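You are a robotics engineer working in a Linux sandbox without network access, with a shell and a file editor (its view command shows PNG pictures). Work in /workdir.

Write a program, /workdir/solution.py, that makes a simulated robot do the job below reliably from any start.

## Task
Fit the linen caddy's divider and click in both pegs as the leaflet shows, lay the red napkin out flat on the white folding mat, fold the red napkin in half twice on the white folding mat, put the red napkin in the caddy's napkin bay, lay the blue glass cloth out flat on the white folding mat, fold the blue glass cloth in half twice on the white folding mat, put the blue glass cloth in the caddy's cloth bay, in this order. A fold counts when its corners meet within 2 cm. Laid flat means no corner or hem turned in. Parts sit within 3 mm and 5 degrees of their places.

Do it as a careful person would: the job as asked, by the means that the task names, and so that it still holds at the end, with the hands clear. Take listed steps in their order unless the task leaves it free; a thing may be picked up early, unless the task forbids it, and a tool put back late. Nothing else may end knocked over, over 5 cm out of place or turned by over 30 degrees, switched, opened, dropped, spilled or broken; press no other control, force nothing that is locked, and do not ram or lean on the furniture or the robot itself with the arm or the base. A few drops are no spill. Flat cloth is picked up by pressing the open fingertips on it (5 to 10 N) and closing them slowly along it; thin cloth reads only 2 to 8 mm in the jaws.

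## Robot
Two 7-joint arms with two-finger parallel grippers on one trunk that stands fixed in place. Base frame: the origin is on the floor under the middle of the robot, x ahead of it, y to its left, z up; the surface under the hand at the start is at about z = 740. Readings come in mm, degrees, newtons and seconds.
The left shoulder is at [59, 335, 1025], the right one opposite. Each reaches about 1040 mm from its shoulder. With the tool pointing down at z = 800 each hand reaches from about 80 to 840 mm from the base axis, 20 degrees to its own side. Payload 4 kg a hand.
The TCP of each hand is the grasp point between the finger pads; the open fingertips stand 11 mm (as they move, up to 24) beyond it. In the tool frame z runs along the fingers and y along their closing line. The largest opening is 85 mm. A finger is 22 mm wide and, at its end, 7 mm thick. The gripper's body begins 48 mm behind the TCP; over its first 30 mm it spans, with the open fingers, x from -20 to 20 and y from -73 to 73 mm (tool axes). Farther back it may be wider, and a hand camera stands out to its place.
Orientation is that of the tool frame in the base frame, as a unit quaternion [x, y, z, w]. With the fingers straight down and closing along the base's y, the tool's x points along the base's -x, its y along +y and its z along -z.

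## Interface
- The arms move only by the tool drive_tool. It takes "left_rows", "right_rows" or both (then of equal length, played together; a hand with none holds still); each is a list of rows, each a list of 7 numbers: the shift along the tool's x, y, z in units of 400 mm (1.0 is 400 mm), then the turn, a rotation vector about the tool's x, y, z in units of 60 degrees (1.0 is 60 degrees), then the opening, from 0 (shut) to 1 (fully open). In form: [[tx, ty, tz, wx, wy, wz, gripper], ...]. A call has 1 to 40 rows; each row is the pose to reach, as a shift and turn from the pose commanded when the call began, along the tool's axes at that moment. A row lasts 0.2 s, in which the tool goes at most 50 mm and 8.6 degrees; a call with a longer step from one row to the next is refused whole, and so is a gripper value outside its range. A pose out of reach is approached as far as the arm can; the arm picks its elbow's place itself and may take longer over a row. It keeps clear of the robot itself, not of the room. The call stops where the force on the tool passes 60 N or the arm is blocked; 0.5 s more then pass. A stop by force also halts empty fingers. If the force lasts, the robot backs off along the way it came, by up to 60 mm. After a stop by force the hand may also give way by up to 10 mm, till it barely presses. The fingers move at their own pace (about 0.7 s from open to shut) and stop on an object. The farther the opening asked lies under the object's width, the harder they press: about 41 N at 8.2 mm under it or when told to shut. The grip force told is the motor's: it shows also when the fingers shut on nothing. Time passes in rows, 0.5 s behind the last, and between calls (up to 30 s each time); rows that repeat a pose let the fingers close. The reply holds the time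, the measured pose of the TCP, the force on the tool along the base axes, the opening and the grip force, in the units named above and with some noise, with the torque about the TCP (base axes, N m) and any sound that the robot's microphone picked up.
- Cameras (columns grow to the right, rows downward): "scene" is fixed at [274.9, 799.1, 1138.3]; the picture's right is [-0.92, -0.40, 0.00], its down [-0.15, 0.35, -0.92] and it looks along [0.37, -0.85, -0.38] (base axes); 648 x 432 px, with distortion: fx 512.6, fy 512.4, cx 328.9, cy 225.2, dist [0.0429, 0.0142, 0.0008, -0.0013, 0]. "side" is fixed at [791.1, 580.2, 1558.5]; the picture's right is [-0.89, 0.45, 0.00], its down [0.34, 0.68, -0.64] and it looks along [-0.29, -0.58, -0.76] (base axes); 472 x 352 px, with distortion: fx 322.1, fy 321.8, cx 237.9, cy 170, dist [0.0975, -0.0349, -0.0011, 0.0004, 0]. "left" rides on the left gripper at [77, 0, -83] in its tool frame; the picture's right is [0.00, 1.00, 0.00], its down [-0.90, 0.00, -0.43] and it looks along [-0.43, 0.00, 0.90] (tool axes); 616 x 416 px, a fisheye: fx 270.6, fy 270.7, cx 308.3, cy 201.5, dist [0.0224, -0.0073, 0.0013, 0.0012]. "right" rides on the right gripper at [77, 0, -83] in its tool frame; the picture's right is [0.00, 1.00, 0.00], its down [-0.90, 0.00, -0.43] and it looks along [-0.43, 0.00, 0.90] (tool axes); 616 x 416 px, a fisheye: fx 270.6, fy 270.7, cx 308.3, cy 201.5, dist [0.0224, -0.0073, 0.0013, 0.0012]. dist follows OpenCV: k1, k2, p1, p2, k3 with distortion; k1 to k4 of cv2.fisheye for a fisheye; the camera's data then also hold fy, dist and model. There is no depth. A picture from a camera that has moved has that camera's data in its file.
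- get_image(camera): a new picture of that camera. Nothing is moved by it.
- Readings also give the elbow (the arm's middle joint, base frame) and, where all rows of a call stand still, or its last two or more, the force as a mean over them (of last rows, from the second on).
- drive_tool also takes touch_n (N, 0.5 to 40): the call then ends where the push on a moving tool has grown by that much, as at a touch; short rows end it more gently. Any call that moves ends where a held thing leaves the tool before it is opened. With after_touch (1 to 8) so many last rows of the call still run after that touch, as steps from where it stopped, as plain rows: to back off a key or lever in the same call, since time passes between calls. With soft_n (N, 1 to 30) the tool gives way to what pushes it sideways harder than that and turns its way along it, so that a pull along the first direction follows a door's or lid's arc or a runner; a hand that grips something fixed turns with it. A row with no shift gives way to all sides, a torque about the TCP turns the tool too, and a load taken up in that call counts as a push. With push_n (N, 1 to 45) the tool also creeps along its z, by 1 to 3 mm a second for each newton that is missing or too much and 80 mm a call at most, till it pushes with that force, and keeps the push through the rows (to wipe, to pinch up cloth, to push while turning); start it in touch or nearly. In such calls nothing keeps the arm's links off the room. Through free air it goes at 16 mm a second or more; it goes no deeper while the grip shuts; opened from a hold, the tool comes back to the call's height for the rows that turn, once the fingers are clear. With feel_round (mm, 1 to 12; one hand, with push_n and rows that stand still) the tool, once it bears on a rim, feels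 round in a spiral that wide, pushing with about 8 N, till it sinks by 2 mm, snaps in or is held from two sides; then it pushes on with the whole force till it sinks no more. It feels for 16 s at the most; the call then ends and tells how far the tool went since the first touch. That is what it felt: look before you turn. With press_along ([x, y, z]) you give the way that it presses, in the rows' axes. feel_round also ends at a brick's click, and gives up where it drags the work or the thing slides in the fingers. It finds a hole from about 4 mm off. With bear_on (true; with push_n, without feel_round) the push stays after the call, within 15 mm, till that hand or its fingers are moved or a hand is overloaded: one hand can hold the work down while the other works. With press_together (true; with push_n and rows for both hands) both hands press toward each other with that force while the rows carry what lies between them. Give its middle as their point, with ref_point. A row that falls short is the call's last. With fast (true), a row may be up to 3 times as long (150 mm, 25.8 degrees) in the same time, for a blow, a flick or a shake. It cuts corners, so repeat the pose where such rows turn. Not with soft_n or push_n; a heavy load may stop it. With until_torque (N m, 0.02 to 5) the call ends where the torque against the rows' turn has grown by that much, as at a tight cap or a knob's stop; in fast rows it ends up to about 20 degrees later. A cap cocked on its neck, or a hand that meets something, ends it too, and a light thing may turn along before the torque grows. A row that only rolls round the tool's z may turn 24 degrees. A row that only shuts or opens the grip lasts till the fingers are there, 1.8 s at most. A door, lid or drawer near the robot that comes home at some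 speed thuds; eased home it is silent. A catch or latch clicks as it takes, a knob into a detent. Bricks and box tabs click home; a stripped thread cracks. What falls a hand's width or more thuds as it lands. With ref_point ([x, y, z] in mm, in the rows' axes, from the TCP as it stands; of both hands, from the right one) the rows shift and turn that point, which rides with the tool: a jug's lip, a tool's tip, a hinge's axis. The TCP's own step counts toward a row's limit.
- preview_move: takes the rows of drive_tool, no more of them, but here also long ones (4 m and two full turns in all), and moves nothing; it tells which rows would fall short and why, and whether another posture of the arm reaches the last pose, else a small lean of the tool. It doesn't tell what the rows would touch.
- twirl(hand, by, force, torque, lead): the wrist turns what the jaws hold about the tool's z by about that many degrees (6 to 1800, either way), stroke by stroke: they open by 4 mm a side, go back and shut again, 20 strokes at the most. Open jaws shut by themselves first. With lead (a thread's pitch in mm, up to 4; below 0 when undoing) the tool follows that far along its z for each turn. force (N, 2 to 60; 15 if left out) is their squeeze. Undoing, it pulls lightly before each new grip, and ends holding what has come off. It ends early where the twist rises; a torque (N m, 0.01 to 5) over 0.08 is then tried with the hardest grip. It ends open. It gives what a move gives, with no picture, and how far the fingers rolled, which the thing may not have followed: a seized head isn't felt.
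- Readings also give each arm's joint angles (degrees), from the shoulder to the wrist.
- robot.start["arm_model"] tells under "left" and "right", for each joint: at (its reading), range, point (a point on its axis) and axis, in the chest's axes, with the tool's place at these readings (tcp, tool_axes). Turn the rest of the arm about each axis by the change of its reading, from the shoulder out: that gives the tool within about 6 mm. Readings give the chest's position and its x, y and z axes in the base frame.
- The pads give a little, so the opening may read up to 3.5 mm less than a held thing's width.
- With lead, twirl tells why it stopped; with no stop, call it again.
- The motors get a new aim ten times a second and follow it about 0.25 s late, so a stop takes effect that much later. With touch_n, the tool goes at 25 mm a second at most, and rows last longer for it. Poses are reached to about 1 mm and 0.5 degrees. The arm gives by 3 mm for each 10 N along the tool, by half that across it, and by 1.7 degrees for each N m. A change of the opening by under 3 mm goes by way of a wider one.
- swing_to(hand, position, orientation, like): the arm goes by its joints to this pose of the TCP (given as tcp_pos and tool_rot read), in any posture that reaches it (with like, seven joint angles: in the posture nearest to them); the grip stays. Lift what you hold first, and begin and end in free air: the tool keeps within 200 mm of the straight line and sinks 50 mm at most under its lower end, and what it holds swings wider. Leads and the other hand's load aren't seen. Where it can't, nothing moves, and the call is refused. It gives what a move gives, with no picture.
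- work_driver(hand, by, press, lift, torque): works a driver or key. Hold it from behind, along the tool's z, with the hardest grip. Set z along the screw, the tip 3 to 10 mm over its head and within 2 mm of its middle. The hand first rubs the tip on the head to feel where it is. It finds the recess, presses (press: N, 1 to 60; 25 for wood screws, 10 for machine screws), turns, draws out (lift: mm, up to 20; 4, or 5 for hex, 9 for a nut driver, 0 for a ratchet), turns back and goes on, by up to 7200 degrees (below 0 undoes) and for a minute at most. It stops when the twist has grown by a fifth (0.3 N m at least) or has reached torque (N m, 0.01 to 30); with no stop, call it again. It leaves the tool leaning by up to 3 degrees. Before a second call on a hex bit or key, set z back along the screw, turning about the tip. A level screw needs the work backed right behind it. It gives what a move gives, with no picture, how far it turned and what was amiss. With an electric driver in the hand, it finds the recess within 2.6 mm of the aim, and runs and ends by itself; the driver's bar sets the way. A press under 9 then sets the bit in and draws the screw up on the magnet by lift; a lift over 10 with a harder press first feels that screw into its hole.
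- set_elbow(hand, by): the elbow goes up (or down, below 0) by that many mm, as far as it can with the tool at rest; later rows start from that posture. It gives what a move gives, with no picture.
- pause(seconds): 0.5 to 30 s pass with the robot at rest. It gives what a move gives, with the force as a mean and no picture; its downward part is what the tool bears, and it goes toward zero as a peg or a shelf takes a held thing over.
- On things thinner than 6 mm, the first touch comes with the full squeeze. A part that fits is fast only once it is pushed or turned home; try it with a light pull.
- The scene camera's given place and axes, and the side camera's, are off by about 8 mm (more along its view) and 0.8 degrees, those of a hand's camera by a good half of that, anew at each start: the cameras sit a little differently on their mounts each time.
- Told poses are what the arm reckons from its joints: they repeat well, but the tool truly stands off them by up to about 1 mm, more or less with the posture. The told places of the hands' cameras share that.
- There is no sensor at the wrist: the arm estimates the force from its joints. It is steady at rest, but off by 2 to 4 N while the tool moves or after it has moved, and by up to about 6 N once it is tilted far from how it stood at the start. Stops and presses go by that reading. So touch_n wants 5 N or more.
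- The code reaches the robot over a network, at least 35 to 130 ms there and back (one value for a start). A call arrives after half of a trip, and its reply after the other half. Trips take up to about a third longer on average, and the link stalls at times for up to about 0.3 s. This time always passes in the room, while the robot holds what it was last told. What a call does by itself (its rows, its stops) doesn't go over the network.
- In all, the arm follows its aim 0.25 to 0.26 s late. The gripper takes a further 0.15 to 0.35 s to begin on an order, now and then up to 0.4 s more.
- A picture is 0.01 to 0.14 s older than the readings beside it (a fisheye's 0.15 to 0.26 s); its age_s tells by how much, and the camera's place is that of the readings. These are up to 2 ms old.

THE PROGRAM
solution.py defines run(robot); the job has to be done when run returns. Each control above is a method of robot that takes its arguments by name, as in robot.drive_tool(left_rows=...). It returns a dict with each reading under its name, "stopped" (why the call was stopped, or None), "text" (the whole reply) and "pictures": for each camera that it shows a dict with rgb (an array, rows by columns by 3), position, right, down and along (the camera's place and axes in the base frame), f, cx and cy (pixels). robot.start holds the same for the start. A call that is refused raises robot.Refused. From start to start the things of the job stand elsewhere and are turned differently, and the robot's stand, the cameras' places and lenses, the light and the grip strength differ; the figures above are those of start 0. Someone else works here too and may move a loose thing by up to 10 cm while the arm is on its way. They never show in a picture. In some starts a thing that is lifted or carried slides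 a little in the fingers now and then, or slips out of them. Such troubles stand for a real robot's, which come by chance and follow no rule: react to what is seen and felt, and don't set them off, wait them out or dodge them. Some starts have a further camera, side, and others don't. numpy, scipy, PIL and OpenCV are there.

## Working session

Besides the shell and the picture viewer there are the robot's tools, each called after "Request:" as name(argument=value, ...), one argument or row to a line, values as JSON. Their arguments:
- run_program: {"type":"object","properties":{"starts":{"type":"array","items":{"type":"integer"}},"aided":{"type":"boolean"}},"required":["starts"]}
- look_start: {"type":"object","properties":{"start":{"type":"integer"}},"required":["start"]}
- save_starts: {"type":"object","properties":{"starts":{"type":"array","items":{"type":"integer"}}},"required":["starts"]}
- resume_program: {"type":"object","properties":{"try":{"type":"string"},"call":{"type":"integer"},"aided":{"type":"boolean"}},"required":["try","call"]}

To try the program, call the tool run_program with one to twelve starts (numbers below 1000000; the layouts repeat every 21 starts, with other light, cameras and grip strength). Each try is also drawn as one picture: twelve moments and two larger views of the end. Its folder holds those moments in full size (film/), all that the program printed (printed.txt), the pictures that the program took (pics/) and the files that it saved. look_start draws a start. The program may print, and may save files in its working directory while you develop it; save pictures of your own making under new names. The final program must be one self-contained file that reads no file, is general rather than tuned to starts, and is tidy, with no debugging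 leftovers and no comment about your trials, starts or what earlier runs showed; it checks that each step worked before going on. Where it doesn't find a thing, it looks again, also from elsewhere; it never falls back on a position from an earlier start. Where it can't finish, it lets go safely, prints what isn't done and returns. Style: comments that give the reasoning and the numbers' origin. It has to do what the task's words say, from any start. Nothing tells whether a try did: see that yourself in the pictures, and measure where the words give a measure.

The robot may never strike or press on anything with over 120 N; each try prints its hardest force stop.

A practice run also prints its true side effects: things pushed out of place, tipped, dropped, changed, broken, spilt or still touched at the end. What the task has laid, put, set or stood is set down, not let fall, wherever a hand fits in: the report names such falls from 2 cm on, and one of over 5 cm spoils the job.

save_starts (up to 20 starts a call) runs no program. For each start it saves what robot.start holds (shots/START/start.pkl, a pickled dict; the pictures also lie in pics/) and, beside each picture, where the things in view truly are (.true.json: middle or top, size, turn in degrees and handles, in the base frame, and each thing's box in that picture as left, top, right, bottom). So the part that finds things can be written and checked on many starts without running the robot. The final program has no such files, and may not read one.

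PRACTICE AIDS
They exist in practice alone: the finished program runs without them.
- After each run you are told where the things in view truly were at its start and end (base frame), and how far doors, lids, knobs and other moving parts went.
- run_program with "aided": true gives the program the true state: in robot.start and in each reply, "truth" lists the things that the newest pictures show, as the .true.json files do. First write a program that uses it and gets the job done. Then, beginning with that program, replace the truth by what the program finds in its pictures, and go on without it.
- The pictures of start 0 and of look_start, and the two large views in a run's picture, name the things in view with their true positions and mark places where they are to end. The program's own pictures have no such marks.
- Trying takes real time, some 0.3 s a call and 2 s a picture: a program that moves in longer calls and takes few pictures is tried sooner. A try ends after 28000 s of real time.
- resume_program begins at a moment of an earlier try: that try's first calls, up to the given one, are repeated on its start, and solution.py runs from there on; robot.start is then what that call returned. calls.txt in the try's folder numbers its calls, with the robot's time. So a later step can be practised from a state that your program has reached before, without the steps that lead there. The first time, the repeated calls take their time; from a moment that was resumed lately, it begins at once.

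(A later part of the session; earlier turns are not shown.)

```bash
cd /workdir; cat src/10_geometry.py src/20_motion.py
```

```text
import collections
import itertools

import numpy as np
import cv2
from scipy import ndimage, optimize
from scipy.spatial.transform import Rotation

HANDS = ('left', 'right')
UP = np.array([0.0, 0.0, 1.0])


# ---------------------------------------------------------------- geometry

def unit(v):
    v = np.asarray(v, float)
    return v / (np.linalg.norm(v, axis=-1, keepdims=True) + 1e-12)


def heading(degrees):
    """Level unit vector; 0 is straight ahead, 90 is the robot's left."""
    return np.array([np.cos(np.radians(degrees)), np.sin(np.radians(degrees)), 0.0])


def bearing(v):
    return float(np.degrees(np.arctan2(v[1], v[0])))


def wrap(degrees, period=360.0):
    return (degrees + period / 2) % period - period / 2


def at(point, z):
    return np.array([point[0], point[1], z], float)


def grid(*values):
    return np.stack(np.meshgrid(*values, indexing='ij'), -1).reshape(-1, len(values)).astype(float)


def length(v):
    return np.linalg.norm(v, axis=-1)


def angle(a, b):
    return np.degrees(np.arccos(np.clip((unit(a) * unit(b)).sum(-1), -1, 1)))


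def turn(axis, degrees):
    cross, radians = np.cross(np.eye(3), unit(axis)), np.radians(degrees)[..., None, None]
    return np.eye(3) + np.sin(radians) * cross + (1 - np.cos(radians)) * (cross @ cross)


def tool(yaw, lean=0.0):
    """Tool axes with the fingers down and the camera on the side `yaw`.

    `lean` swings the fingertips toward that side. It turns about the closing line, so both
    fingertips stay at one height."""
    return turn(UP, yaw) @ turn([0, 1, 0], -lean) @ np.diag([1.0, -1.0, -1.0])


def leaning(yaw, lean):
    """Like tool(), with the fingertips swung along a level vector whose length is in degrees."""
    return Rotation.from_rotvec(np.radians(np.cross(lean, UP))).as_matrix() @ tool(yaw)


def yaw_and_lean(axes):
    """The inverse of leaning()."""
    level = at(axes[:, 2], 0)
    lean = unit(level) * np.degrees(np.arctan2(np.linalg.norm(level), -axes[2, 2]))
    return bearing(Rotation.from_rotvec(np.radians(np.cross(UP, lean))).apply(axes[:, 0])), lean


def project(cam, points):
    """Pixels at which a camera shows points of the base frame."""
    d = np.asarray(points, float) - cam['position']
    x, y, z = d @ cam['right'], d @ cam['down'], d @ cam['along']
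    k = cam['dist']
    if cam['model'] == 'fisheye':
        r = np.hypot(x, y) + 1e-9
        t = np.arctan2(r, z)
        t2 = t * t
        s = t * (1 + t2 * (k[0] + t2 * (k[1] + t2 * (k[2] + t2 * k[3])))) / r
        u, v = x * s, y * s
    else:
        z = np.maximum(z, 1e-3)
        x, y = np.clip(x / z, -2, 2), np.clip(y / z, -2, 2)
        r2 = x * x + y * y
        s = 1 + r2 * (k[0] + r2 * (k[1] + r2 * k[4]))
        u = x * s + 2 * k[2] * x * y + k[3] * (r2 + 2 * x * x)
        v = y * s + k[2] * (r2 + 2 * y * y) + 2 * k[3] * x * y
    return np.stack([cam['f'] * u + cam['cx'], cam['fy'] * v + cam['cy']], -1)


def rays(cam, pixels):
    """Unit directions in the base frame along which pixels look."""
    pixels = np.asarray(pixels, float)
    flat = pixels.reshape(-1, 2)
    x, y = (flat[:, 0] - cam['cx']) / cam['f'], (flat[:, 1] - cam['cy']) / cam['fy']
    k = cam['dist']
    if cam['model'] == 'fisheye':
        r = np.hypot(x, y) + 1e-12
        t = r
        for _ in range(6):
            t2 = t * t
            t = r / (1 + t2 * (k[0] + t2 * (k[1] + t2 * (k[2] + t2 * k[3]))))
        d = np.stack([np.sin(t) * x / r, np.sin(t) * y / r, np.cos(t)], -1)
    else:
        q = cv2.undistortPoints(np.stack([x, y], -1)[:, None], np.eye(3), np.array(k, float))[:, 0]
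        d = unit(np.c_[q, np.ones(len(q))])
    return (d @ np.array([cam['right'], cam['down'], cam['along']])).reshape(*pixels.shape[:-1], 3)


def on_level(cam, pixels, z):
    """Where pixels meet the level plane at height z."""
    d = rays(cam, pixels)
    return cam['position'] + d * ((z - cam['position'][2]) / np.minimum(d[..., 2], -1e-3))[..., None]


# ---------------------------------------------------------------- arms

TIP = 23.5  # the fingertips' distance beyond the TCP at openings up to 40 mm
CAMERA = np.array([77.0, 0.0, -83.0])  # a hand camera's place in its tool frame


def finger_reach(opening):
    """The same at any opening: each finger swings on a 57 mm link, which leaves 11 mm when wide open."""
    return TIP - 56.7 + np.sqrt(57 ** 2 - (opening / 2 - 6) ** 2)


class Setback(Exception):
    """A step went wrong; the hands let go, and it is tried again from a new look."""


class Unreached(Setback):
    """An arm can't go the way that was asked."""


def clearance(place, axes, opening, obstacles):
    """The least distance from the hand to obstacles, given as (one end, other end, radius, top)."""
    gap = opening / 2
    sections = [(11, gap, TIP), (11, gap + 7, TIP), (11, gap + 8, 10), (12, gap + 9, 2), (12, gap + 10, -5), (16, gap + 18, -12),
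                (18, gap + 22, -20), (19, gap + 27, -33), (20, gap + 32, -48), (20, 0, -48), (38, 45, -78), (38, 0, -78)]
    points = np.array([(a * x, b * y, z) for x, y, z in sections for a in (-1, 1) for b in (-1, 1)]
                      + [CAMERA + (x, y, z) for x in (-14, 14) for y in (-20, 20) for z in (-14, 14)])
    points = points @ np.swapaxes(axes, -1, -2) + place[..., None, :]
    least = np.full(place.shape[:-1], np.inf)
    for one, other, radius, top in obstacles:
        line, offsets = (other - one)[:2], (points - one)[..., :2]
        share = np.clip(offsets @ line / (line @ line + 1e-9), 0, 1)
        beside = length(offsets - share[..., None] * line) - radius
        least = np.minimum(least, np.maximum(beside, points[..., 2] - top).min(-1))
    return least


class ArmModel:
    """The joint chain of robot.start['arm_model'], used to judge reach and to name postures."""

    def __init__(self, model, chest, chest_axes):
        axes = np.array(chest_axes, float).T
        self.points = np.array(model['point']) @ axes.T + chest
        self.axes = unit(np.array(model['axis']) @ axes.T)
        self.rest = np.array(model['at'], float)
        self.limits = np.array(model['range'], float)
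        self.tcp = axes @ model['tcp'] + chest
        self.tool = axes @ np.array(model['tool_axes']).T
        self.shoulder = at(self.points[0], self.points[1][2])
        self.upper = np.linalg.norm(self.points[3] - self.points[1])
        self.fore = np.linalg.norm(self.points[5] - self.points[3])
        self.hand = np.linalg.norm(self.tcp - self.points[5])

    def forward(self, angles):
        """Tool place, tool axes and Jacobian (mm and radians) at these joint angles."""
        rot, shift, points, axes = np.eye(3), np.zeros(3), [], []
        steps = Rotation.from_rotvec(self.axes * np.radians(angles - self.rest)[:, None]).as_matrix()
        for point, axis, step in zip(self.points, self.axes, steps):
            points.append(rot @ point + shift)
            axes.append(rot @ axis)
            shift = shift + rot @ (point - step @ point)
            rot = rot @ step
        tcp = rot @ self.tcp + shift
        return tcp, rot @ self.tool, np.r_[np.cross(axes, tcp - np.array(points)).T, np.array(axes).T]

    def posture(self, place, axes):
        """Elbow-up joint angles for a pose: the posture with the most room to every joint limit."""
        way = bearing(place - self.hand * axes[:, 2] - self.shoulder)
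        angles = np.array([way * self.axes[0][2], 40.0, 0.0, 80.0, 0.0, 50.0, 0.0])
        weight = np.array([1, 1, 1, 300, 300, 300.0])
        for _ in range(60):
            tcp, rot, jacobian = self.forward(angles)
            miss = np.r_[place - tcp, Rotation.from_matrix(axes @ rot.T).as_rotvec()] * weight
            if np.linalg.norm(miss) < 0.5:
                break
            jacobian = jacobian * weight[:, None]
            jacobian[:, 2] = 0  # the upper arm doesn't roll, which keeps the elbow on top
            step = np.degrees(jacobian.T @ np.linalg.solve(jacobian @ jacobian.T + 400 * np.eye(6), miss))
            angles = np.clip(angles + step * min(1, 25 / np.abs(step).max()), *self.limits.T)
        return angles

    def elbow(self, wrist):
        """Where the elbow is when it stays on top."""
        span, line = length(wrist - self.shoulder)[..., None], unit(wrist - self.shoulder)
        along = np.clip((self.upper ** 2 - self.fore ** 2 + span ** 2) / (2 * span), -self.upper, self.upper)
        return self.shoulder + along * line + np.sqrt(self.upper ** 2 - along ** 2) * unit(UP - line[..., 2:] * line)

    def wrist(self, place, axes):
        """The wrist's place and the angles of its three joints, the first of them without its sign."""
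        wrist = place - self.hand * axes[..., 2]
        forearm = wrist - self.elbow(wrist)
        hinge = np.cross(axes[..., 2], forearm)
        return (wrist, angle(hinge, np.cross(wrist - self.shoulder, UP)), angle(forearm, axes[..., 2]),
                np.degrees(np.arctan2((hinge * axes[..., 0]).sum(-1), (hinge * axes[..., 1]).sum(-1))))

    def slack(self, place, axes):
        """How comfortably poses are reached, in mm (a degree counts as 3 mm); below 0 they aren't."""
        wrist, twist, bend, roll = self.wrist(place, axes)
        span, trunk = length(wrist - self.shoulder), np.hypot(wrist[..., 0], np.maximum(wrist[..., 2] - self.shoulder[2], 0))
        ahead = ((self.elbow(wrist) - self.shoulder) * unit((wrist - self.shoulder) * [1, 1, 0])).sum(-1)
        # The elbow's limit of 145 degrees leaves a span of 245 mm, an upright upper arm and a straight
        # wrist are singular, and the two roll joints end at 175 degrees.
        return np.minimum.reduce([self.upper + self.fore - 10 - span, span - 265, trunk - 200, ahead - 50, 3 * (112 - bend),
                                  3 * (bend - 20), 3 * (160 - np.abs(roll)), 3 * (120 - twist)])

    def balls(self, place, axes):
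        """The arm at a pose as balls (x, y, z, radius): fingers, knuckles, camera, hand and links."""
        hand = np.array([(0, 20, 10, 14), (0, -20, 10, 14), (0, 32, -35, 22), (0, -32, -35, 22), (*CAMERA, 25)]
                        + [(0, 0, -z, 45) for z in range(100, 311, 70)], float)
        hand[:, :3] = hand[:, :3] @ axes.T + place
        elbow = self.elbow(hand[-1, :3])
        links = np.r_[np.linspace(hand[-1, :3], elbow, 6), np.linspace(elbow, self.shoulder, 7)]
        return np.r_[hand, np.insert(links, 3, 48, axis=1)]

    def outward(self, place):
        return unit(at(np.asarray(place) - self.shoulder, 0))

    def unwound(self, yaw, place):
        """A yaw as the last joint has to reach it: its dead zone is with the camera toward the shoulder."""
        way = bearing(self.outward(place))
        return way + wrap(yaw - way)

    def eased(self, points, axes, ahead=0.0):
        """These axes, leaned as little as it takes to bring the spot `ahead` of the TCP to all of the points."""
        leans = np.arange(-48, 49, 4.0)
        turned = turn(np.cross(self.outward(points[-1]), UP), leans) @ axes
        slack = np.min([self.slack(point - ahead * turned[..., 2], turned) for point in points], 0)
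        return turned[np.argmax(np.minimum(slack, 5) - 0.2 * np.abs(leans))]

    def easy(self, point, yaw, ahead=0.0, liked=0.0):
        """The pose nearest to upright that brings the spot `ahead` of the TCP to a point with room to spare."""
        def pose(lean):
            axes = leaning(yaw, lean * self.outward(point))
            return point - ahead * axes[:, 2], axes
        return pose(max(np.arange(-45, 66, 3.0), key=lambda a: min(self.slack(*pose(a)), 25) - 0.1 * abs(a - liked)))


class Robot:
    """The robot's controls in terms of poses in the base frame; openings are in mm."""

    FULL = 85.0

    def __init__(self, robot):
        self.api = robot
        self.state = dict(robot.start)
        chest = np.array(self.state['chest position'], float)
        self.arm = {h: ArmModel(self.state['arm_model'][h], chest, self.state['chest axes']) for h in HANDS}
        self.asked = {h: min(self.FULL, self.opening(h)) for h in HANDS}
        self.empty = {h: 0.0 for h in HANDS}  # what the jaws read when shut on nothing

    def place(self, hand):
        return np.array(self.state[hand + '_tcp_pos'], float)

    def axes(self, hand):
        return Rotation.from_quat(self.state[hand + '_tool_rot']).as_matrix()

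    def opening(self, hand):
        return float(self.state[hand + '_opening'])

    def force(self, hand):
        return np.array(self.state[hand + '_contact_force'], float)

    def tips(self, hand):
        return self.place(hand) + TIP * self.axes(hand)[:, 2]

    def holding(self, hand, least=0.45):
        """Cloth that is about to slide out adds 0.7 mm to what empty jaws read, a whole layer 1.5 mm."""
        return self.asked[hand] == 0 and self.opening(hand) > self.empty[hand] + least

    def gap(self, left, right):
        """The room between the two arms at these poses."""
        a, b = self.arm['left'].balls(*left[:2]), self.arm['right'].balls(*right[:2])
        return (length(a[:, None, :3] - b[:, :3]) - a[:, 3:] - b[:, 3]).min()

    def note(self, reply):
        self.state.update(reply)
        return reply

    def pause(self, seconds):
        return self.note(self.api.pause(seconds=seconds))

    def raise_elbows(self, hands):
        """Turns of the tool swing the elbow out, and then the wrist runs into its limits. True if one had to rise."""
        sunk = {h: self.arm[h].elbow(self.place(h) - self.arm[h].hand * self.axes(h)[:, 2])[2] - self.state[h + '_elbow'][2] for h in hands}
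        for hand in hands:
            if sunk[hand] > 20:
                t0 = self.state['time_s']  #DEV
                self.note(self.api.set_elbow(hand=hand, by=float(sunk[hand])))
                print('   elbow', hand, round(sunk[hand]), 'dt %.1f' % (self.state['time_s'] - t0), np.round(self.state[hand + '_joint angles']).astype(int).tolist())  #DEV
        return max(sunk.values()) > 20

    def picture(self, camera):
        return self.note(self.api.get_image(camera=camera))['pictures'][camera]

    def rows(self, paths):
        """drive_tool's rows for lists of (place, axes, opening), for one hand or both together."""
        rows = {}
        for hand, path in paths.items():
            place, axes = self.place(hand), self.axes(hand)
            rows[hand + '_rows'] = [[*(axes.T @ (p - place) / 400).tolist(),
                                     *(np.degrees(Rotation.from_matrix(axes.T @ r).as_rotvec()) / 60).tolist(),
                                     float(np.clip((width or 0) / self.FULL, 0, 1))] for p, r, width in path]
        return rows

    def reaches(self, paths):
        """Whether the robot itself finds that these poses can be passed in turn."""
        reply = self.api.preview_move(**self.rows(paths))
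        if 'every row is in reach' not in reply['text']: print('  PREVIEW', reply['text'][:260].replace('\n', ' | '))  #DEV
        return 'every row is in reach' in reply['text']

    def drive(self, paths, **options):
        reply = self.note(self.api.drive_tool(**self.rows(paths), **options))
        self.asked.update({hand: path[-1][2] for hand, path in paths.items()})
        reply['short'] = any('out of reach' in key for key in reply)
        if reply['short']: print('SHORT', [(k, v) for k, v in reply.items() if 'out of reach' in k], {h[0]: np.round(reply[h + '_joint angles']).astype(int).tolist() for h in paths})  #DEV
        return reply

    @staticmethod
    def between(start, goal, count, arm=None):
        """Rows from one pose to the next. The yaw goes the short way, or as the last joint of `arm` allows."""
        (yaw0, lean0), (yaw1, lean1) = yaw_and_lean(start[1]), yaw_and_lean(goal[1])
        if arm is None or abs(wrap(yaw1 - yaw0)) < 30:
            yaw1 = yaw0 + wrap(yaw1 - yaw0)
        else:
            yaw0, yaw1 = arm.unwound(yaw0, start[0]), arm.unwound(yaw1, goal[0])
        return [(start[0] + (goal[0] - start[0]) * s, leaning(yaw0 + (yaw1 - yaw0) * s, lean0 + (lean1 - lean0) * s),
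                 goal[2]) for s in np.arange(1, count + 1) / count]

    @staticmethod
    def longest_row(start, rows, step):
        """The longest of these rows as a share of what a row may be (8.6 degrees, less a margin)."""
        return max(max(np.linalg.norm(b[0] - a[0]) / step, np.degrees(Rotation.from_matrix(a[1].T @ b[1]).magnitude()) / 8.2)
                   for a, b in zip([start] + rows, rows))

    def go(self, ways, step=45.0, rest=0, **options):
        """Move through waypoints (place, axes, opening) on straight lines; None keeps a value.

        Two hands pass their waypoints together. `rest` rows stand still at the end."""
        now = {h: self.pose(h) for h in ways}
        legs = []
        for leg in zip(*ways.values()):
            now = {h: tuple(old if new is None else new for old, new in zip(now[h], point))
                   for h, point in zip(ways, leg)}
            legs.append(now)
        raised = False
        while True:
            now = first = {h: self.pose(h) for h in ways}
            rows = []
            for index, goals in enumerate(legs):
                count = 1
                while True:
                    part = {h: self.between(now[h], goals[h], count) for h in ways}
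                    excess = max(self.longest_row(now[h], part[h], step) for h in ways)
                    if excess <= 1:
                        break
                    count = int(np.ceil(count * excess))
                rows += [(index, {h: part[h][k] for h in ways}) for k in range(count)]
                now = goals
            rows += rows[-1:] * rest
            # A call has 40 rows at most, and a turn vector is unique only below 180 degrees.
            count = next((k for k, (_, row) in enumerate(rows[:40]) if any(
                Rotation.from_matrix(first[h][1].T @ row[h][1]).magnitude() > np.radians(170) for h in ways)), 40)
            held = [h for h in HANDS if self.holding(h)]
            reply = self.drive({h: [row[h] for _, row in rows[:count]] for h in ways}, **options)
            if 'left the tool' in (reply['stopped'] or ''):
                # Cloth that only brushed the fingers ends a call too, so it is the jaws that tell.
                self.pause(0.7)
                if any(self.asked[h] == 0 and not self.holding(h) for h in held):
                    raise Setback('it slid from the fingers')
                print('  (left the tool, going on)')  #DEV
            elif reply['stopped'] and 'touch_n' not in options:
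                raise Setback(reply['stopped'])
            elif reply['short'] and any(length(self.place(h) - legs[-1][h][0]) > 6 for h in ways):
                if raised or not self.raise_elbows(ways):
                    raise Unreached('a pose is out of reach')
                raised = True
            elif count >= len(rows) or reply['stopped'] or reply['short']:
                return reply
            reached = min(range(len(rows[:count])), key=lambda k: sum(
                length(rows[k][1][h][0] - self.place(h)) + 100 * np.linalg.norm(rows[k][1][h][1] - self.axes(h)) for h in ways))
            legs = legs[rows[min(reached + 1, len(rows) - 1)][0]:]

    def move(self, hand, place=None, axes=None, opening=None, **options):
        place = None if place is None else np.asarray(place, float)
        return self.go({hand: [(place, axes, opening)]}, **options)

    def pose(self, hand):
        return self.place(hand), self.axes(hand), self.asked[hand]

    def route(self, hand, goal, level):
        """Waypoints up to a level, across and down to a goal, leaned as little as the arm's reach demands."""
        arm, start = self.arm[hand], self.pose(hand)
        goal = tuple(old if new is None else new for old, new in zip(start, goal))
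        first, last = ((at(place, max(place[2], level)), axes, opening) for place, axes, opening in (start, goal))
        return [(place, arm.eased([place], axes), opening)
                for place, axes, opening in [first] + self.between(first, last, 5, arm)] + [goal]

    def travel(self, goals, rest=0, level=880.0):
        """Take hands to poses (place, axes, opening) over the top of everything on the table."""
        routes = {h: self.route(h, goal, level) for h, goal in goals.items()}
        orders = [[tuple(routes)]] + [[HANDS[:1], HANDS[1:]], [HANDS[1:], HANDS[:1]]] * (len(routes) == 2)

        def room(order):
            now, least = {h: self.pose(h) for h in HANDS}, 35
            for hands, k in itertools.product(order, range(7)):
                now.update({h: routes[h][k] for h in hands})
                least = min(least, self.gap(now['left'], now['right']))
            return least

        try:
            if any(self.wound(h) for h in routes):
                raise Unreached('an arm is wound up')
            for hands in max(orders, key=room):
                self.go({h: routes[h] for h in hands}, rest=rest)
            return
        except Setback as trouble:
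            print('travel:', trouble)  #DEV
            if not isinstance(trouble, Unreached):
                raise
        # The straight way leads past a joint's end or the other arm, so each arm goes by its joints.
        for hand, route in routes.items():
            if self.place(hand)[2] < level:
                self.drive({hand: [(self.place(hand) + rise * UP, *self.pose(hand)[1:]) for rise in (40, 80, 120)]})
        for hand, route in routes.items():
            if not self.swing(hand, at(route[-2][0], max(route[-2][0][2], level + 60)), route[-2][1]):
                raise Setback('the %s arm finds no way' % hand)
        self.go({h: route[-1:] for h, route in routes.items()}, rest=rest)

    def wound(self, hand):
        """Whether the shoulder or the wrist has flipped over, which leaves their joints little room."""
        return np.abs(self.state[hand + '_joint angles'])[[0, 2, 4]].max() > 125

    def parked(self, hand):
        """A pose out to the hand's own side, clear of everything that the other arm does."""
        side = 1 if hand == 'left' else -1
        return np.array([470.0, side * 530, 960]), tool(side * 20, 10), None

    def viewing(self, hand, target, height, yaws=None, back=0.0):
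        """A pose whose camera looks at a target from `height`, from as little behind it as the arm allows."""
        arm = self.arm[hand]
        way = bearing(arm.outward(target))
        options = []
        for yaw in way + np.arange(-90, 91, 30) if yaws is None else yaws:
            for behind in back + np.arange(0, 1.1 * height, 20):
                # At a lean of 17 degrees, straight down lies in the middle of the picture's free part.
                axes = tool(yaw, 17 + np.degrees(np.arctan2(behind, height)))
                place = target + height * UP - behind * heading(yaw) - axes @ CAMERA
                options.append((min(arm.slack(place, axes), 20) - 0.05 * behind - 0.02 * abs(wrap(yaw - way)), place, axes))
        return (*max(options, key=lambda option: option[0])[1:], self.FULL)

    def push(self, hand, force, **options):
        """Push straight down from where the hand is."""
        return self.drive({hand: [self.pose(hand)] * 3}, push_n=force,
                          press_along=(self.axes(hand).T @ -UP).tolist(), **options)

    def swing(self, hand, place, axes):
        """Go by the joints into the elbow-up posture; False if the robot finds no way."""
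        try:
            self.note(self.api.swing_to(hand=hand, position=[float(v) for v in place],
                                        orientation=Rotation.from_matrix(axes).as_quat().tolist(),
                                        like=self.arm[hand].posture(np.asarray(place, float), axes).tolist()))
        except self.api.Refused as e:
            print('swing refused', e)  #DEV
            return False
        return True
```

```bash
cd /workdir; cat src/30_eyes.py src/50_bench.py src/70_outline.py
```

```text
# ---------------------------------------------------------------- pictures

TABLE = 740.0  # height of the work surface, as the robot's description gives it


def camera_axes(cam):
    return np.array([cam['right'], cam['down'], cam['along']], float).T


def remounted(cam, error):
    """A picture's camera after a shift (mm) and a turn (degrees) in its own axes."""
    axes = camera_axes(cam)
    turned = axes @ Rotation.from_rotvec(np.radians(error[3:])).as_matrix()
    return dict(cam, position=cam['position'] + axes @ error[:3],
                right=turned[:, 0], down=turned[:, 1], along=turned[:, 2])


def free_pixels(cam, place, axes, opening):
    """The pixels of a hand's picture that lie inside the lens circle and show no gripper."""
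    rows, columns = np.indices(cam['rgb'].shape[:2])
    free = (np.hypot(columns - cam['cx'], rows - cam['cy']) < 1.08 * cam['f']).astype(np.uint8)
    # Cross-sections (half width, inner y, outer y, z) of a finger and of the body, 2 mm too large.
    gap, tip = opening / 2, 26 - 13 * (opening / Robot.FULL) ** 3
    pad = [(13, gap - 2, gap + 10, tip), (14, gap - 2, gap + 12, tip - 40)]
    links = [(19, gap - 4, gap + 24, tip - 40), (20, 0, 48 + gap / 2, -62)]
    body = [(39, 0, 48, -62), (42, 0, 76, -85)]
    for side in (1, -1):
        for part in (pad, links, body):
            ends = np.array([[(x, side * y, z) for x in (-half, half) for y in np.linspace(inner, outer, 5)]
                             for half, inner, outer, z in part])
            points = np.concatenate([ends[0] + (ends[1] - ends[0]) * s for s in np.linspace(0, 1, 5)])
            cv2.fillConvexPoly(free, cv2.convexHull(project(cam, points @ axes.T + place).astype(np.int32)), 0)
    return free


class TopView:
    """A picture redrawn as seen from straight above, true to scale on the level z."""

    def __init__(self, cam, centre, half, z, scale=1.0):
        self.cam, self.scale, self.z = cam, scale, z
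        self.origin = np.array(centre[:2], float) - half
        steps = np.arange(0, 2 * half, scale)
        self.grid = np.stack(np.meshgrid(self.origin[0] + steps, self.origin[1] + steps, [z], indexing='ij'), -1)[:, :, 0]
        pixels = project(cam, self.grid).astype(np.float32)
        self.rgb = cv2.remap(cam['rgb'], pixels, None, cv2.INTER_LINEAR)
        self.seen = cv2.remap(cam['free'], pixels, None, cv2.INTER_NEAREST) > 0

    def points(self, cells):
        """Base-frame points of cells given as OpenCV gives them (column, row)."""
        flat = self.origin + np.asarray(cells, float)[..., ::-1] * self.scale
        return np.concatenate([flat, np.full_like(flat[..., :1], self.z)], -1)

    def sample(self, values, points):
        cells = (np.asarray(points, float)[..., :2] - self.origin) / self.scale
        return ndimage.map_coordinates(values.astype(np.float32), np.moveaxis(cells, -1, 0), order=1, mode='nearest')


def mount_error(pictures, centre):
    """How a hand camera sits off its told place, from pictures of one scene out of several poses.

    The rays to a feature from two poses must meet."""
    sift, found = cv2.SIFT_create(contrastThreshold=0.012), []
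    for cam in pictures:
        view = TopView(cam, centre, 450, TABLE + 10, 1.2)
        marks, looks = sift.detectAndCompute(cv2.cvtColor(view.rgb, cv2.COLOR_RGB2GRAY),
                                             ndimage.binary_erosion(view.seen, iterations=8).astype(np.uint8))
        if len(marks) > 1:
            found.append((cam, view.points([mark.pt for mark in marks]), looks))
    pairs = []
    for (one, here, looks), (other, there, others) in itertools.combinations(found, 2):
        # Things on the table are under 60 mm high, so a true match is never far off in the top view.
        nearby = (np.linalg.norm(here[:, None] - there, axis=2) < 45).astype(np.uint8)
        matches = [m[0] for m in cv2.BFMatcher().knnMatch(looks, others, k=2, mask=nearby)
                   if len(m) == 2 and m[0].distance < min(0.75 * m[1].distance, 250)]
        if matches:
            pairs.append((one, project(one, here[[m.queryIdx for m in matches]]),
                          other, project(other, there[[m.trainIdx for m in matches]])))

    def misses(error):
        """By how many pixels each pair of rays fails to meet."""
        out = [np.zeros(0)]
        for one, here, other, there in pairs:
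            one, other = remounted(one, error), remounted(other, error)
            a, b, base = rays(one, here), rays(other, there), unit(other['position'] - one['position'])
            out.append(one['f'] * np.cross(a, b) @ base / np.sqrt((np.cross(base, a) ** 2 + np.cross(base, b) ** 2).sum(1)))
        return np.concatenate(out)

    usual = np.array([4, 4, 7, 0.4, 0.4, 0.4])  # the description's figures for a hand camera
    error = np.zeros(6)
    for limit in (10, 4, 2, 1.2):
        good = np.abs(misses(error)) < limit
        error = optimize.least_squares(lambda e: np.r_[misses(e)[good] / 0.4, e / usual], error, loss='soft_l1').x
    return error


def shaded(cam, tint):
    """Add maps that run from 0 to 1 for the colours of the job; they are NaN where nothing is seen.

    They rest on colour ratios, which shadows leave alone. Against the mat's white, log(r/g) and
    log(b/g) are about (0.17, -0.25) for wood, (0.8, 0) for the red things and (-0.4, 0.4) for the
    blue ones; the divider is neutral and half as bright as the mat."""
    rgb = cv2.GaussianBlur(cam['rgb'].astype(np.float32), (0, 0), 0.7) / tint + 6
    r, b = np.log(rgb[..., 0] / rgb[..., 1]), np.log(rgb[..., 2] / rgb[..., 1])
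    light = rgb.max(2)
    neutral = np.clip(1.3 - np.hypot(r, b) / 0.2, 0, 1)
    sample = (cam['free'] > 0) & (neutral > 0.8) & (cam['rgb'].max(2) < 245)
    light /= max(np.percentile(light[sample], 80) if sample.any() else 0, np.median(light[cam['free'] > 0]))
    maps = {'red': (r + np.minimum(b, 0)) / 0.45, 'blue': np.minimum(2 * b, b - r) / 0.45, 'light': light / 2,
            'white': np.minimum(neutral, (light - 0.3) / 0.25),
            'grey': np.minimum(neutral, np.minimum((0.75 - light) / 0.2, (light - 0.1) / 0.1))}
    return dict(cam, **{name: np.where(cam['free'] > 0, np.clip(values, 0, 1), np.nan).astype(np.float32)
                        for name, values in maps.items()})


def shown(cam, name, points):
    """One of the maps of shaded() at points of the base frame."""
    return ndimage.map_coordinates(cam[name], np.moveaxis(project(cam, points)[..., ::-1], -1, 0), order=1, cval=np.nan)


class Eyes:
    """The hand cameras, corrected for how they sit on their mounts and for their colour casts."""

    def __init__(self, bot):
        self.bot = bot
        self.error = {h: np.zeros(6) for h in HANDS}
        self.tint = {h: np.ones(3, np.float32) for h in HANDS}
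        self.album = {h: [self.noted(h, bot.state['pictures'][h])] if h in bot.state['pictures'] else [] for h in HANDS}

    def noted(self, hand, cam):
        cam = {key: np.array(value) if isinstance(value, list) else value for key, value in cam.items()}
        return dict(cam, hand=hand, gripper=(self.bot.place(hand), self.bot.axes(hand), self.bot.opening(hand)))

    def masked(self, cam):
        return dict(cam, free=free_pixels(remounted(cam, self.error[cam['hand']]), *cam['gripper']))

    def corrected(self, cam):
        return shaded(remounted(self.masked(cam), self.error[cam['hand']]), self.tint[cam['hand']])

    def learn_mount(self, hand, centre):
        self.error[hand] = mount_error([self.masked(cam) for cam in self.album[hand]], centre)
        print('mount', hand, self.error[hand].round(2))  #DEV

    def learn_tint(self, hand, mat):
        """The mat is white, so its colour in the pictures is the camera's cast."""
        points = mat + grid(np.arange(-120, 121, 12), np.arange(-120, 121, 12), 0)
        colours = []
        for cam in map(self.corrected, self.album[hand]):
            columns, rows = project(cam, points[shown(cam, 'white', points) > 0.3]).astype(int).T
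            colours.append(cam['rgb'][rows, columns])
        colours = np.concatenate(colours)
        if len(colours) > 50:
            tint = np.median(colours / colours.mean(1, keepdims=True), 0)
            self.tint[hand] = tint.astype(np.float32)

    def look(self, hand, learn=None):
        """A new picture. With `learn` (the place looked at) it also serves to refine the mount."""
        cam = self.noted(hand, self.bot.picture(hand))
        if learn is not None and len(self.album[hand]) < 8:
            self.album[hand].append(cam)
            self.learn_mount(hand, learn)
        return self.corrected(cam)

    def view(self, hand, target, height, yaws=None, back=0.0, learn=False):
        """Go where the target can be seen, and look. Two rows of rest outlast the picture's age."""
        self.bot.travel({hand: self.bot.viewing(hand, target, height, yaws, back)}, rest=2)
        return self.look(hand, target if learn else None)


# ---------------------------------------------------------------- the workplace

class Bench:
    """The robot, its cameras and what is known of the table."""

    def __init__(self, robot):
        self.bot = Robot(robot)
        self.eyes = Eyes(self.bot)
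        self.mat = None  # the middle of its top
        self.mat_axes = None
        self.caddy = None
        self.pegged = []  # the colours of the pegs that are in
        self.holder = []  # as obstacles
        self.overview = []

    def survey(self):
        """Look over the table from three sides with each hand: it shows the things and calibrates the cameras."""
        bot, eyes = self.bot, self.eyes
        posts = {'left': np.array([480.0, 200, 1010]), 'right': np.array([480.0, -230, 1010])}
        for hand in HANDS:
            # The arms may start wound up; a swing brings each into the elbow-up posture.
            if not bot.swing(hand, posts[hand], tool(0, 15)):
                bot.travel({hand: (posts[hand], tool(0, 15), None)})
        bot.go({h: [(None, None, 0)] for h in HANDS}, rest=3)
        bot.empty = {h: bot.opening(h) for h in HANDS}
        print('empty', bot.empty)  #DEV
        for yaw, lean in ((80, 40), (-80, 40), (0, 15)):
            bot.go({h: [(posts[h], tool(yaw, lean), bot.FULL)] for h in HANDS}, rest=2)
            for hand in HANDS:
                eyes.album[hand].append(eyes.noted(hand, bot.picture(hand)))
        for hand in HANDS:
            eyes.learn_mount(hand, posts[hand])
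        taken = eyes.album['left'][-3:] + eyes.album['right'][-3:]
        mat = find_mat([eyes.corrected(cam) for cam in taken[1:4] + taken[5:]])
        if mat is None:
            raise Setback('the mat is not to be seen')
        self.mat, self.mat_axes = mat[:3], turn(UP, mat[3])
        for hand in HANDS:
            eyes.learn_tint(hand, self.mat)
        self.overview = [eyes.corrected(cam) for cam in taken]
        self.caddy = find_caddy(self.overview, self.mat + [0, 200, 0], 450)
        if self.caddy is None:
            self.search_caddy()

    def alone(self, hand):
        """Park the other hand."""
        other = HANDS[hand == 'left']
        if np.linalg.norm(self.bot.place(other) - self.bot.parked(other)[0]) > 20:
            self.bot.travel({other: self.bot.parked(other)})

    def search_caddy(self):
        self.alone('left')
        for along, aside in ((0, 380), (200, 380), (-120, 380), (0, 200)):
            target = self.mat + [along, aside, 0]
            self.caddy = find_caddy([self.eyes.view('left', target, 330)], target, 350, self.pegged)
            if self.caddy:
                return
        raise Setback("the caddy's sockets are not to be seen")

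    def measure_caddy(self):
        """Look straight down on the sockets. Returns the picture."""
        for _ in range(2):
            target = (self.caddy.socket('red') + self.caddy.socket('blue')) / 2
            cam = self.eyes.view('left', target, 220, yaws=bearing(self.caddy.x) + np.array([90, -90]), learn=True)
            found = find_caddy([cam], target, 250, self.pegged)
            if found:
                self.caddy = found
                return cam
            self.search_caddy()
        raise Setback("the caddy's sockets are not to be seen")

    def obstacles(self):
        return self.caddy.obstacles() + self.holder

    def on_mat(self, x, y, z=MAT_TOP):
        return at(self.mat + self.mat_axes @ [x, y, 0], z)

    def floor(self, point):
        """The height of what a thing at this place lies on."""
        if np.all(np.abs(self.caddy.local(point)[:2]) < [194, 97]):
            return CADDY_FLOOR
        return MAT_TOP if np.all(np.abs((point - self.mat) @ self.mat_axes)[:2] < MAT_HALF) else TABLE


# ---------------------------------------------------------------- seeing cloth

CLOTH_SIDES = {'red': np.array([290.0, 290.0]), 'blue': np.array([263.0, 303.0])}  # measured lying flat

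Vertex = collections.namedtuple('Vertex', 'index point inward angle')


class Outline:
    """A cloth's outline from above: points 2 mm apart, counter-clockwise."""

    def __init__(self, rim, whole):
        self.whole = whole
        flat = rim[:, :2].astype(np.float32)
        if cv2.contourArea(flat, oriented=True) < 0:
            rim = rim[::-1]
        run = np.r_[0, np.cumsum(length(np.diff(rim, axis=0, append=rim[:1])))]
        self.rim = np.stack([np.interp(np.arange(0, run[-1], 2), run[:-1], values, period=run[-1]) for values in rim.T], -1)
        self.area = cv2.contourArea(flat)
        box = cv2.boxPoints(cv2.minAreaRect(flat))
        self.box = np.insert(box if cv2.contourArea(box, oriented=True) > 0 else box[::-1], 2, rim[0, 2], axis=1).astype(float)
        self.middle = self.box.mean(0)

    def vertices(self):
        """The convex bends of the outline, judged over 24 mm each way."""
        before, after = (np.roll(self.rim, shift, 0) - self.rim for shift in (12, -12))
        angles = np.where(np.cross(after, before)[:, 2] > 0, angle(before, after), 180)
        return [Vertex(k, self.rim[k], unit(unit(before[k]) + unit(after[k])), angles[k])
                for k in np.flatnonzero((angles == ndimage.minimum_filter1d(angles, 21, mode='wrap')) & (angles < 150))]

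    def stretch(self, first, last):
        return np.roll(self.rim, -first, 0)[:(last - first) % len(self.rim) + 1]

    def waviness(self, first, last):
        """How far the outline between two of its points strays from the straight line."""
        part = self.stretch(first, last)
        return length(np.cross(part - part[0], unit(part[-1] - part[0]))).max()

    def corners(self):
        """The four corners of a flat cloth, and how far short of each it ends.

        A corner is where its two hems would meet. Hems bow by 10 mm, so each is followed only near
        the corner, yet beyond the 25 mm that a pinched tip spoils."""
        def meeting(one, other):
            lines = []
            for part in (one, other):
                dx, dy, x, y = cv2.fitLine(part[:, :2].astype(np.float32), cv2.DIST_HUBER, 2, 0.01, 0.01).ravel()
                lines.append((dy, -dx, dx * y - dy * x))
            meet = np.cross(*lines)
            return at(meet / (meet[2] + 1e-9), self.box[0, 2])

        found = []
        for corner in self.box:
            rim = np.roll(self.rim, -int(length(self.rim - corner).argmin()), 0)
            point = meeting(rim[14:48], rim[-48:-14])
            found.append(point if length(point - corner) < 45 and angle(rim[40] - rim[14], rim[-40] - rim[-14]) < 115 else corner)
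        return np.array(found), np.array([length(self.rim - corner).min() for corner in found])

    def nearest(self, point):
        return int(length(self.rim - point).argmin())


def outline_in(cam, colour, centre, allowed, z=MAT_TOP + 2):
    """The largest patch of a colour where `allowed` holds, or None if it is too small for a cloth."""
    view = TopView(cam, centre, 330, z)
    patch = ((np.nan_to_num(shown(cam, colour, view.grid)) > 0.5) & allowed(view.grid)).astype(np.uint8)
    # The glass cloth's white stripes are 6 mm wide.
    patch = cv2.morphologyEx(patch, cv2.MORPH_CLOSE, cv2.getStructuringElement(cv2.MORPH_ELLIPSE, (13, 13)))
    patch = cv2.morphologyEx(patch, cv2.MORPH_OPEN, np.ones((3, 3)))
    rim = max(cv2.findContours(patch, cv2.RETR_EXTERNAL, cv2.CHAIN_APPROX_NONE)[0], key=cv2.contourArea, default=None)
    if rim is None or cv2.contourArea(rim) < 4000:
        return None
    columns, rows = rim[:, 0].T
    whole = ndimage.binary_erosion(view.seen, iterations=4)[rows, columns].all()
    return Outline(ndimage.gaussian_filter1d(view.points(rim[:, 0]), 1.5, axis=0, mode='wrap'), whole)


def see_cloth(bench, colour, around):
    """The cloth's outline from straight above. It is sought around a point first, then all over the table."""
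    bot = bench.bot

    def on_table(points):
        # The floor tiles, which are red too, show beyond the table's edge, 25 mm before the mat.
        x, y, _ = np.moveaxis((points - bench.mat) @ bench.mat_axes, -1, 0)
        for p in MASKS: x = np.where(length((points - p)[..., :2]) < 22, 999, x)  #DEV
        return (x > -MAT_HALF[0] - 22) & (x < 330) & (bench.caddy.local(points)[..., 1] < 95)

    for target in [around] + [bench.on_mat(x, y) for x, y in ((0, -350), (0, 0), (30, 290), (50, -620))]:
        for height in (420, 470, 500):
            hand = 'right' if target[1] < 130 else 'left'
            other = HANDS[hand == 'left']
            bot.travel({hand: bot.viewing(hand, target, height), other: bot.parked(other)}, rest=2)
            cam = bench.eyes.look(hand)
            outline = outline_in(cam, colour, target, on_table)
            sketch(bench, colour, cam, outline, target)  #DEV
            if outline is None:
                break
            if outline.whole and length((outline.middle - target)[:2]) < 130:
                return outline
            target = outline.middle
        else:
            return outline
    raise Setback('the %s cloth is not to be seen' % colour)
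```

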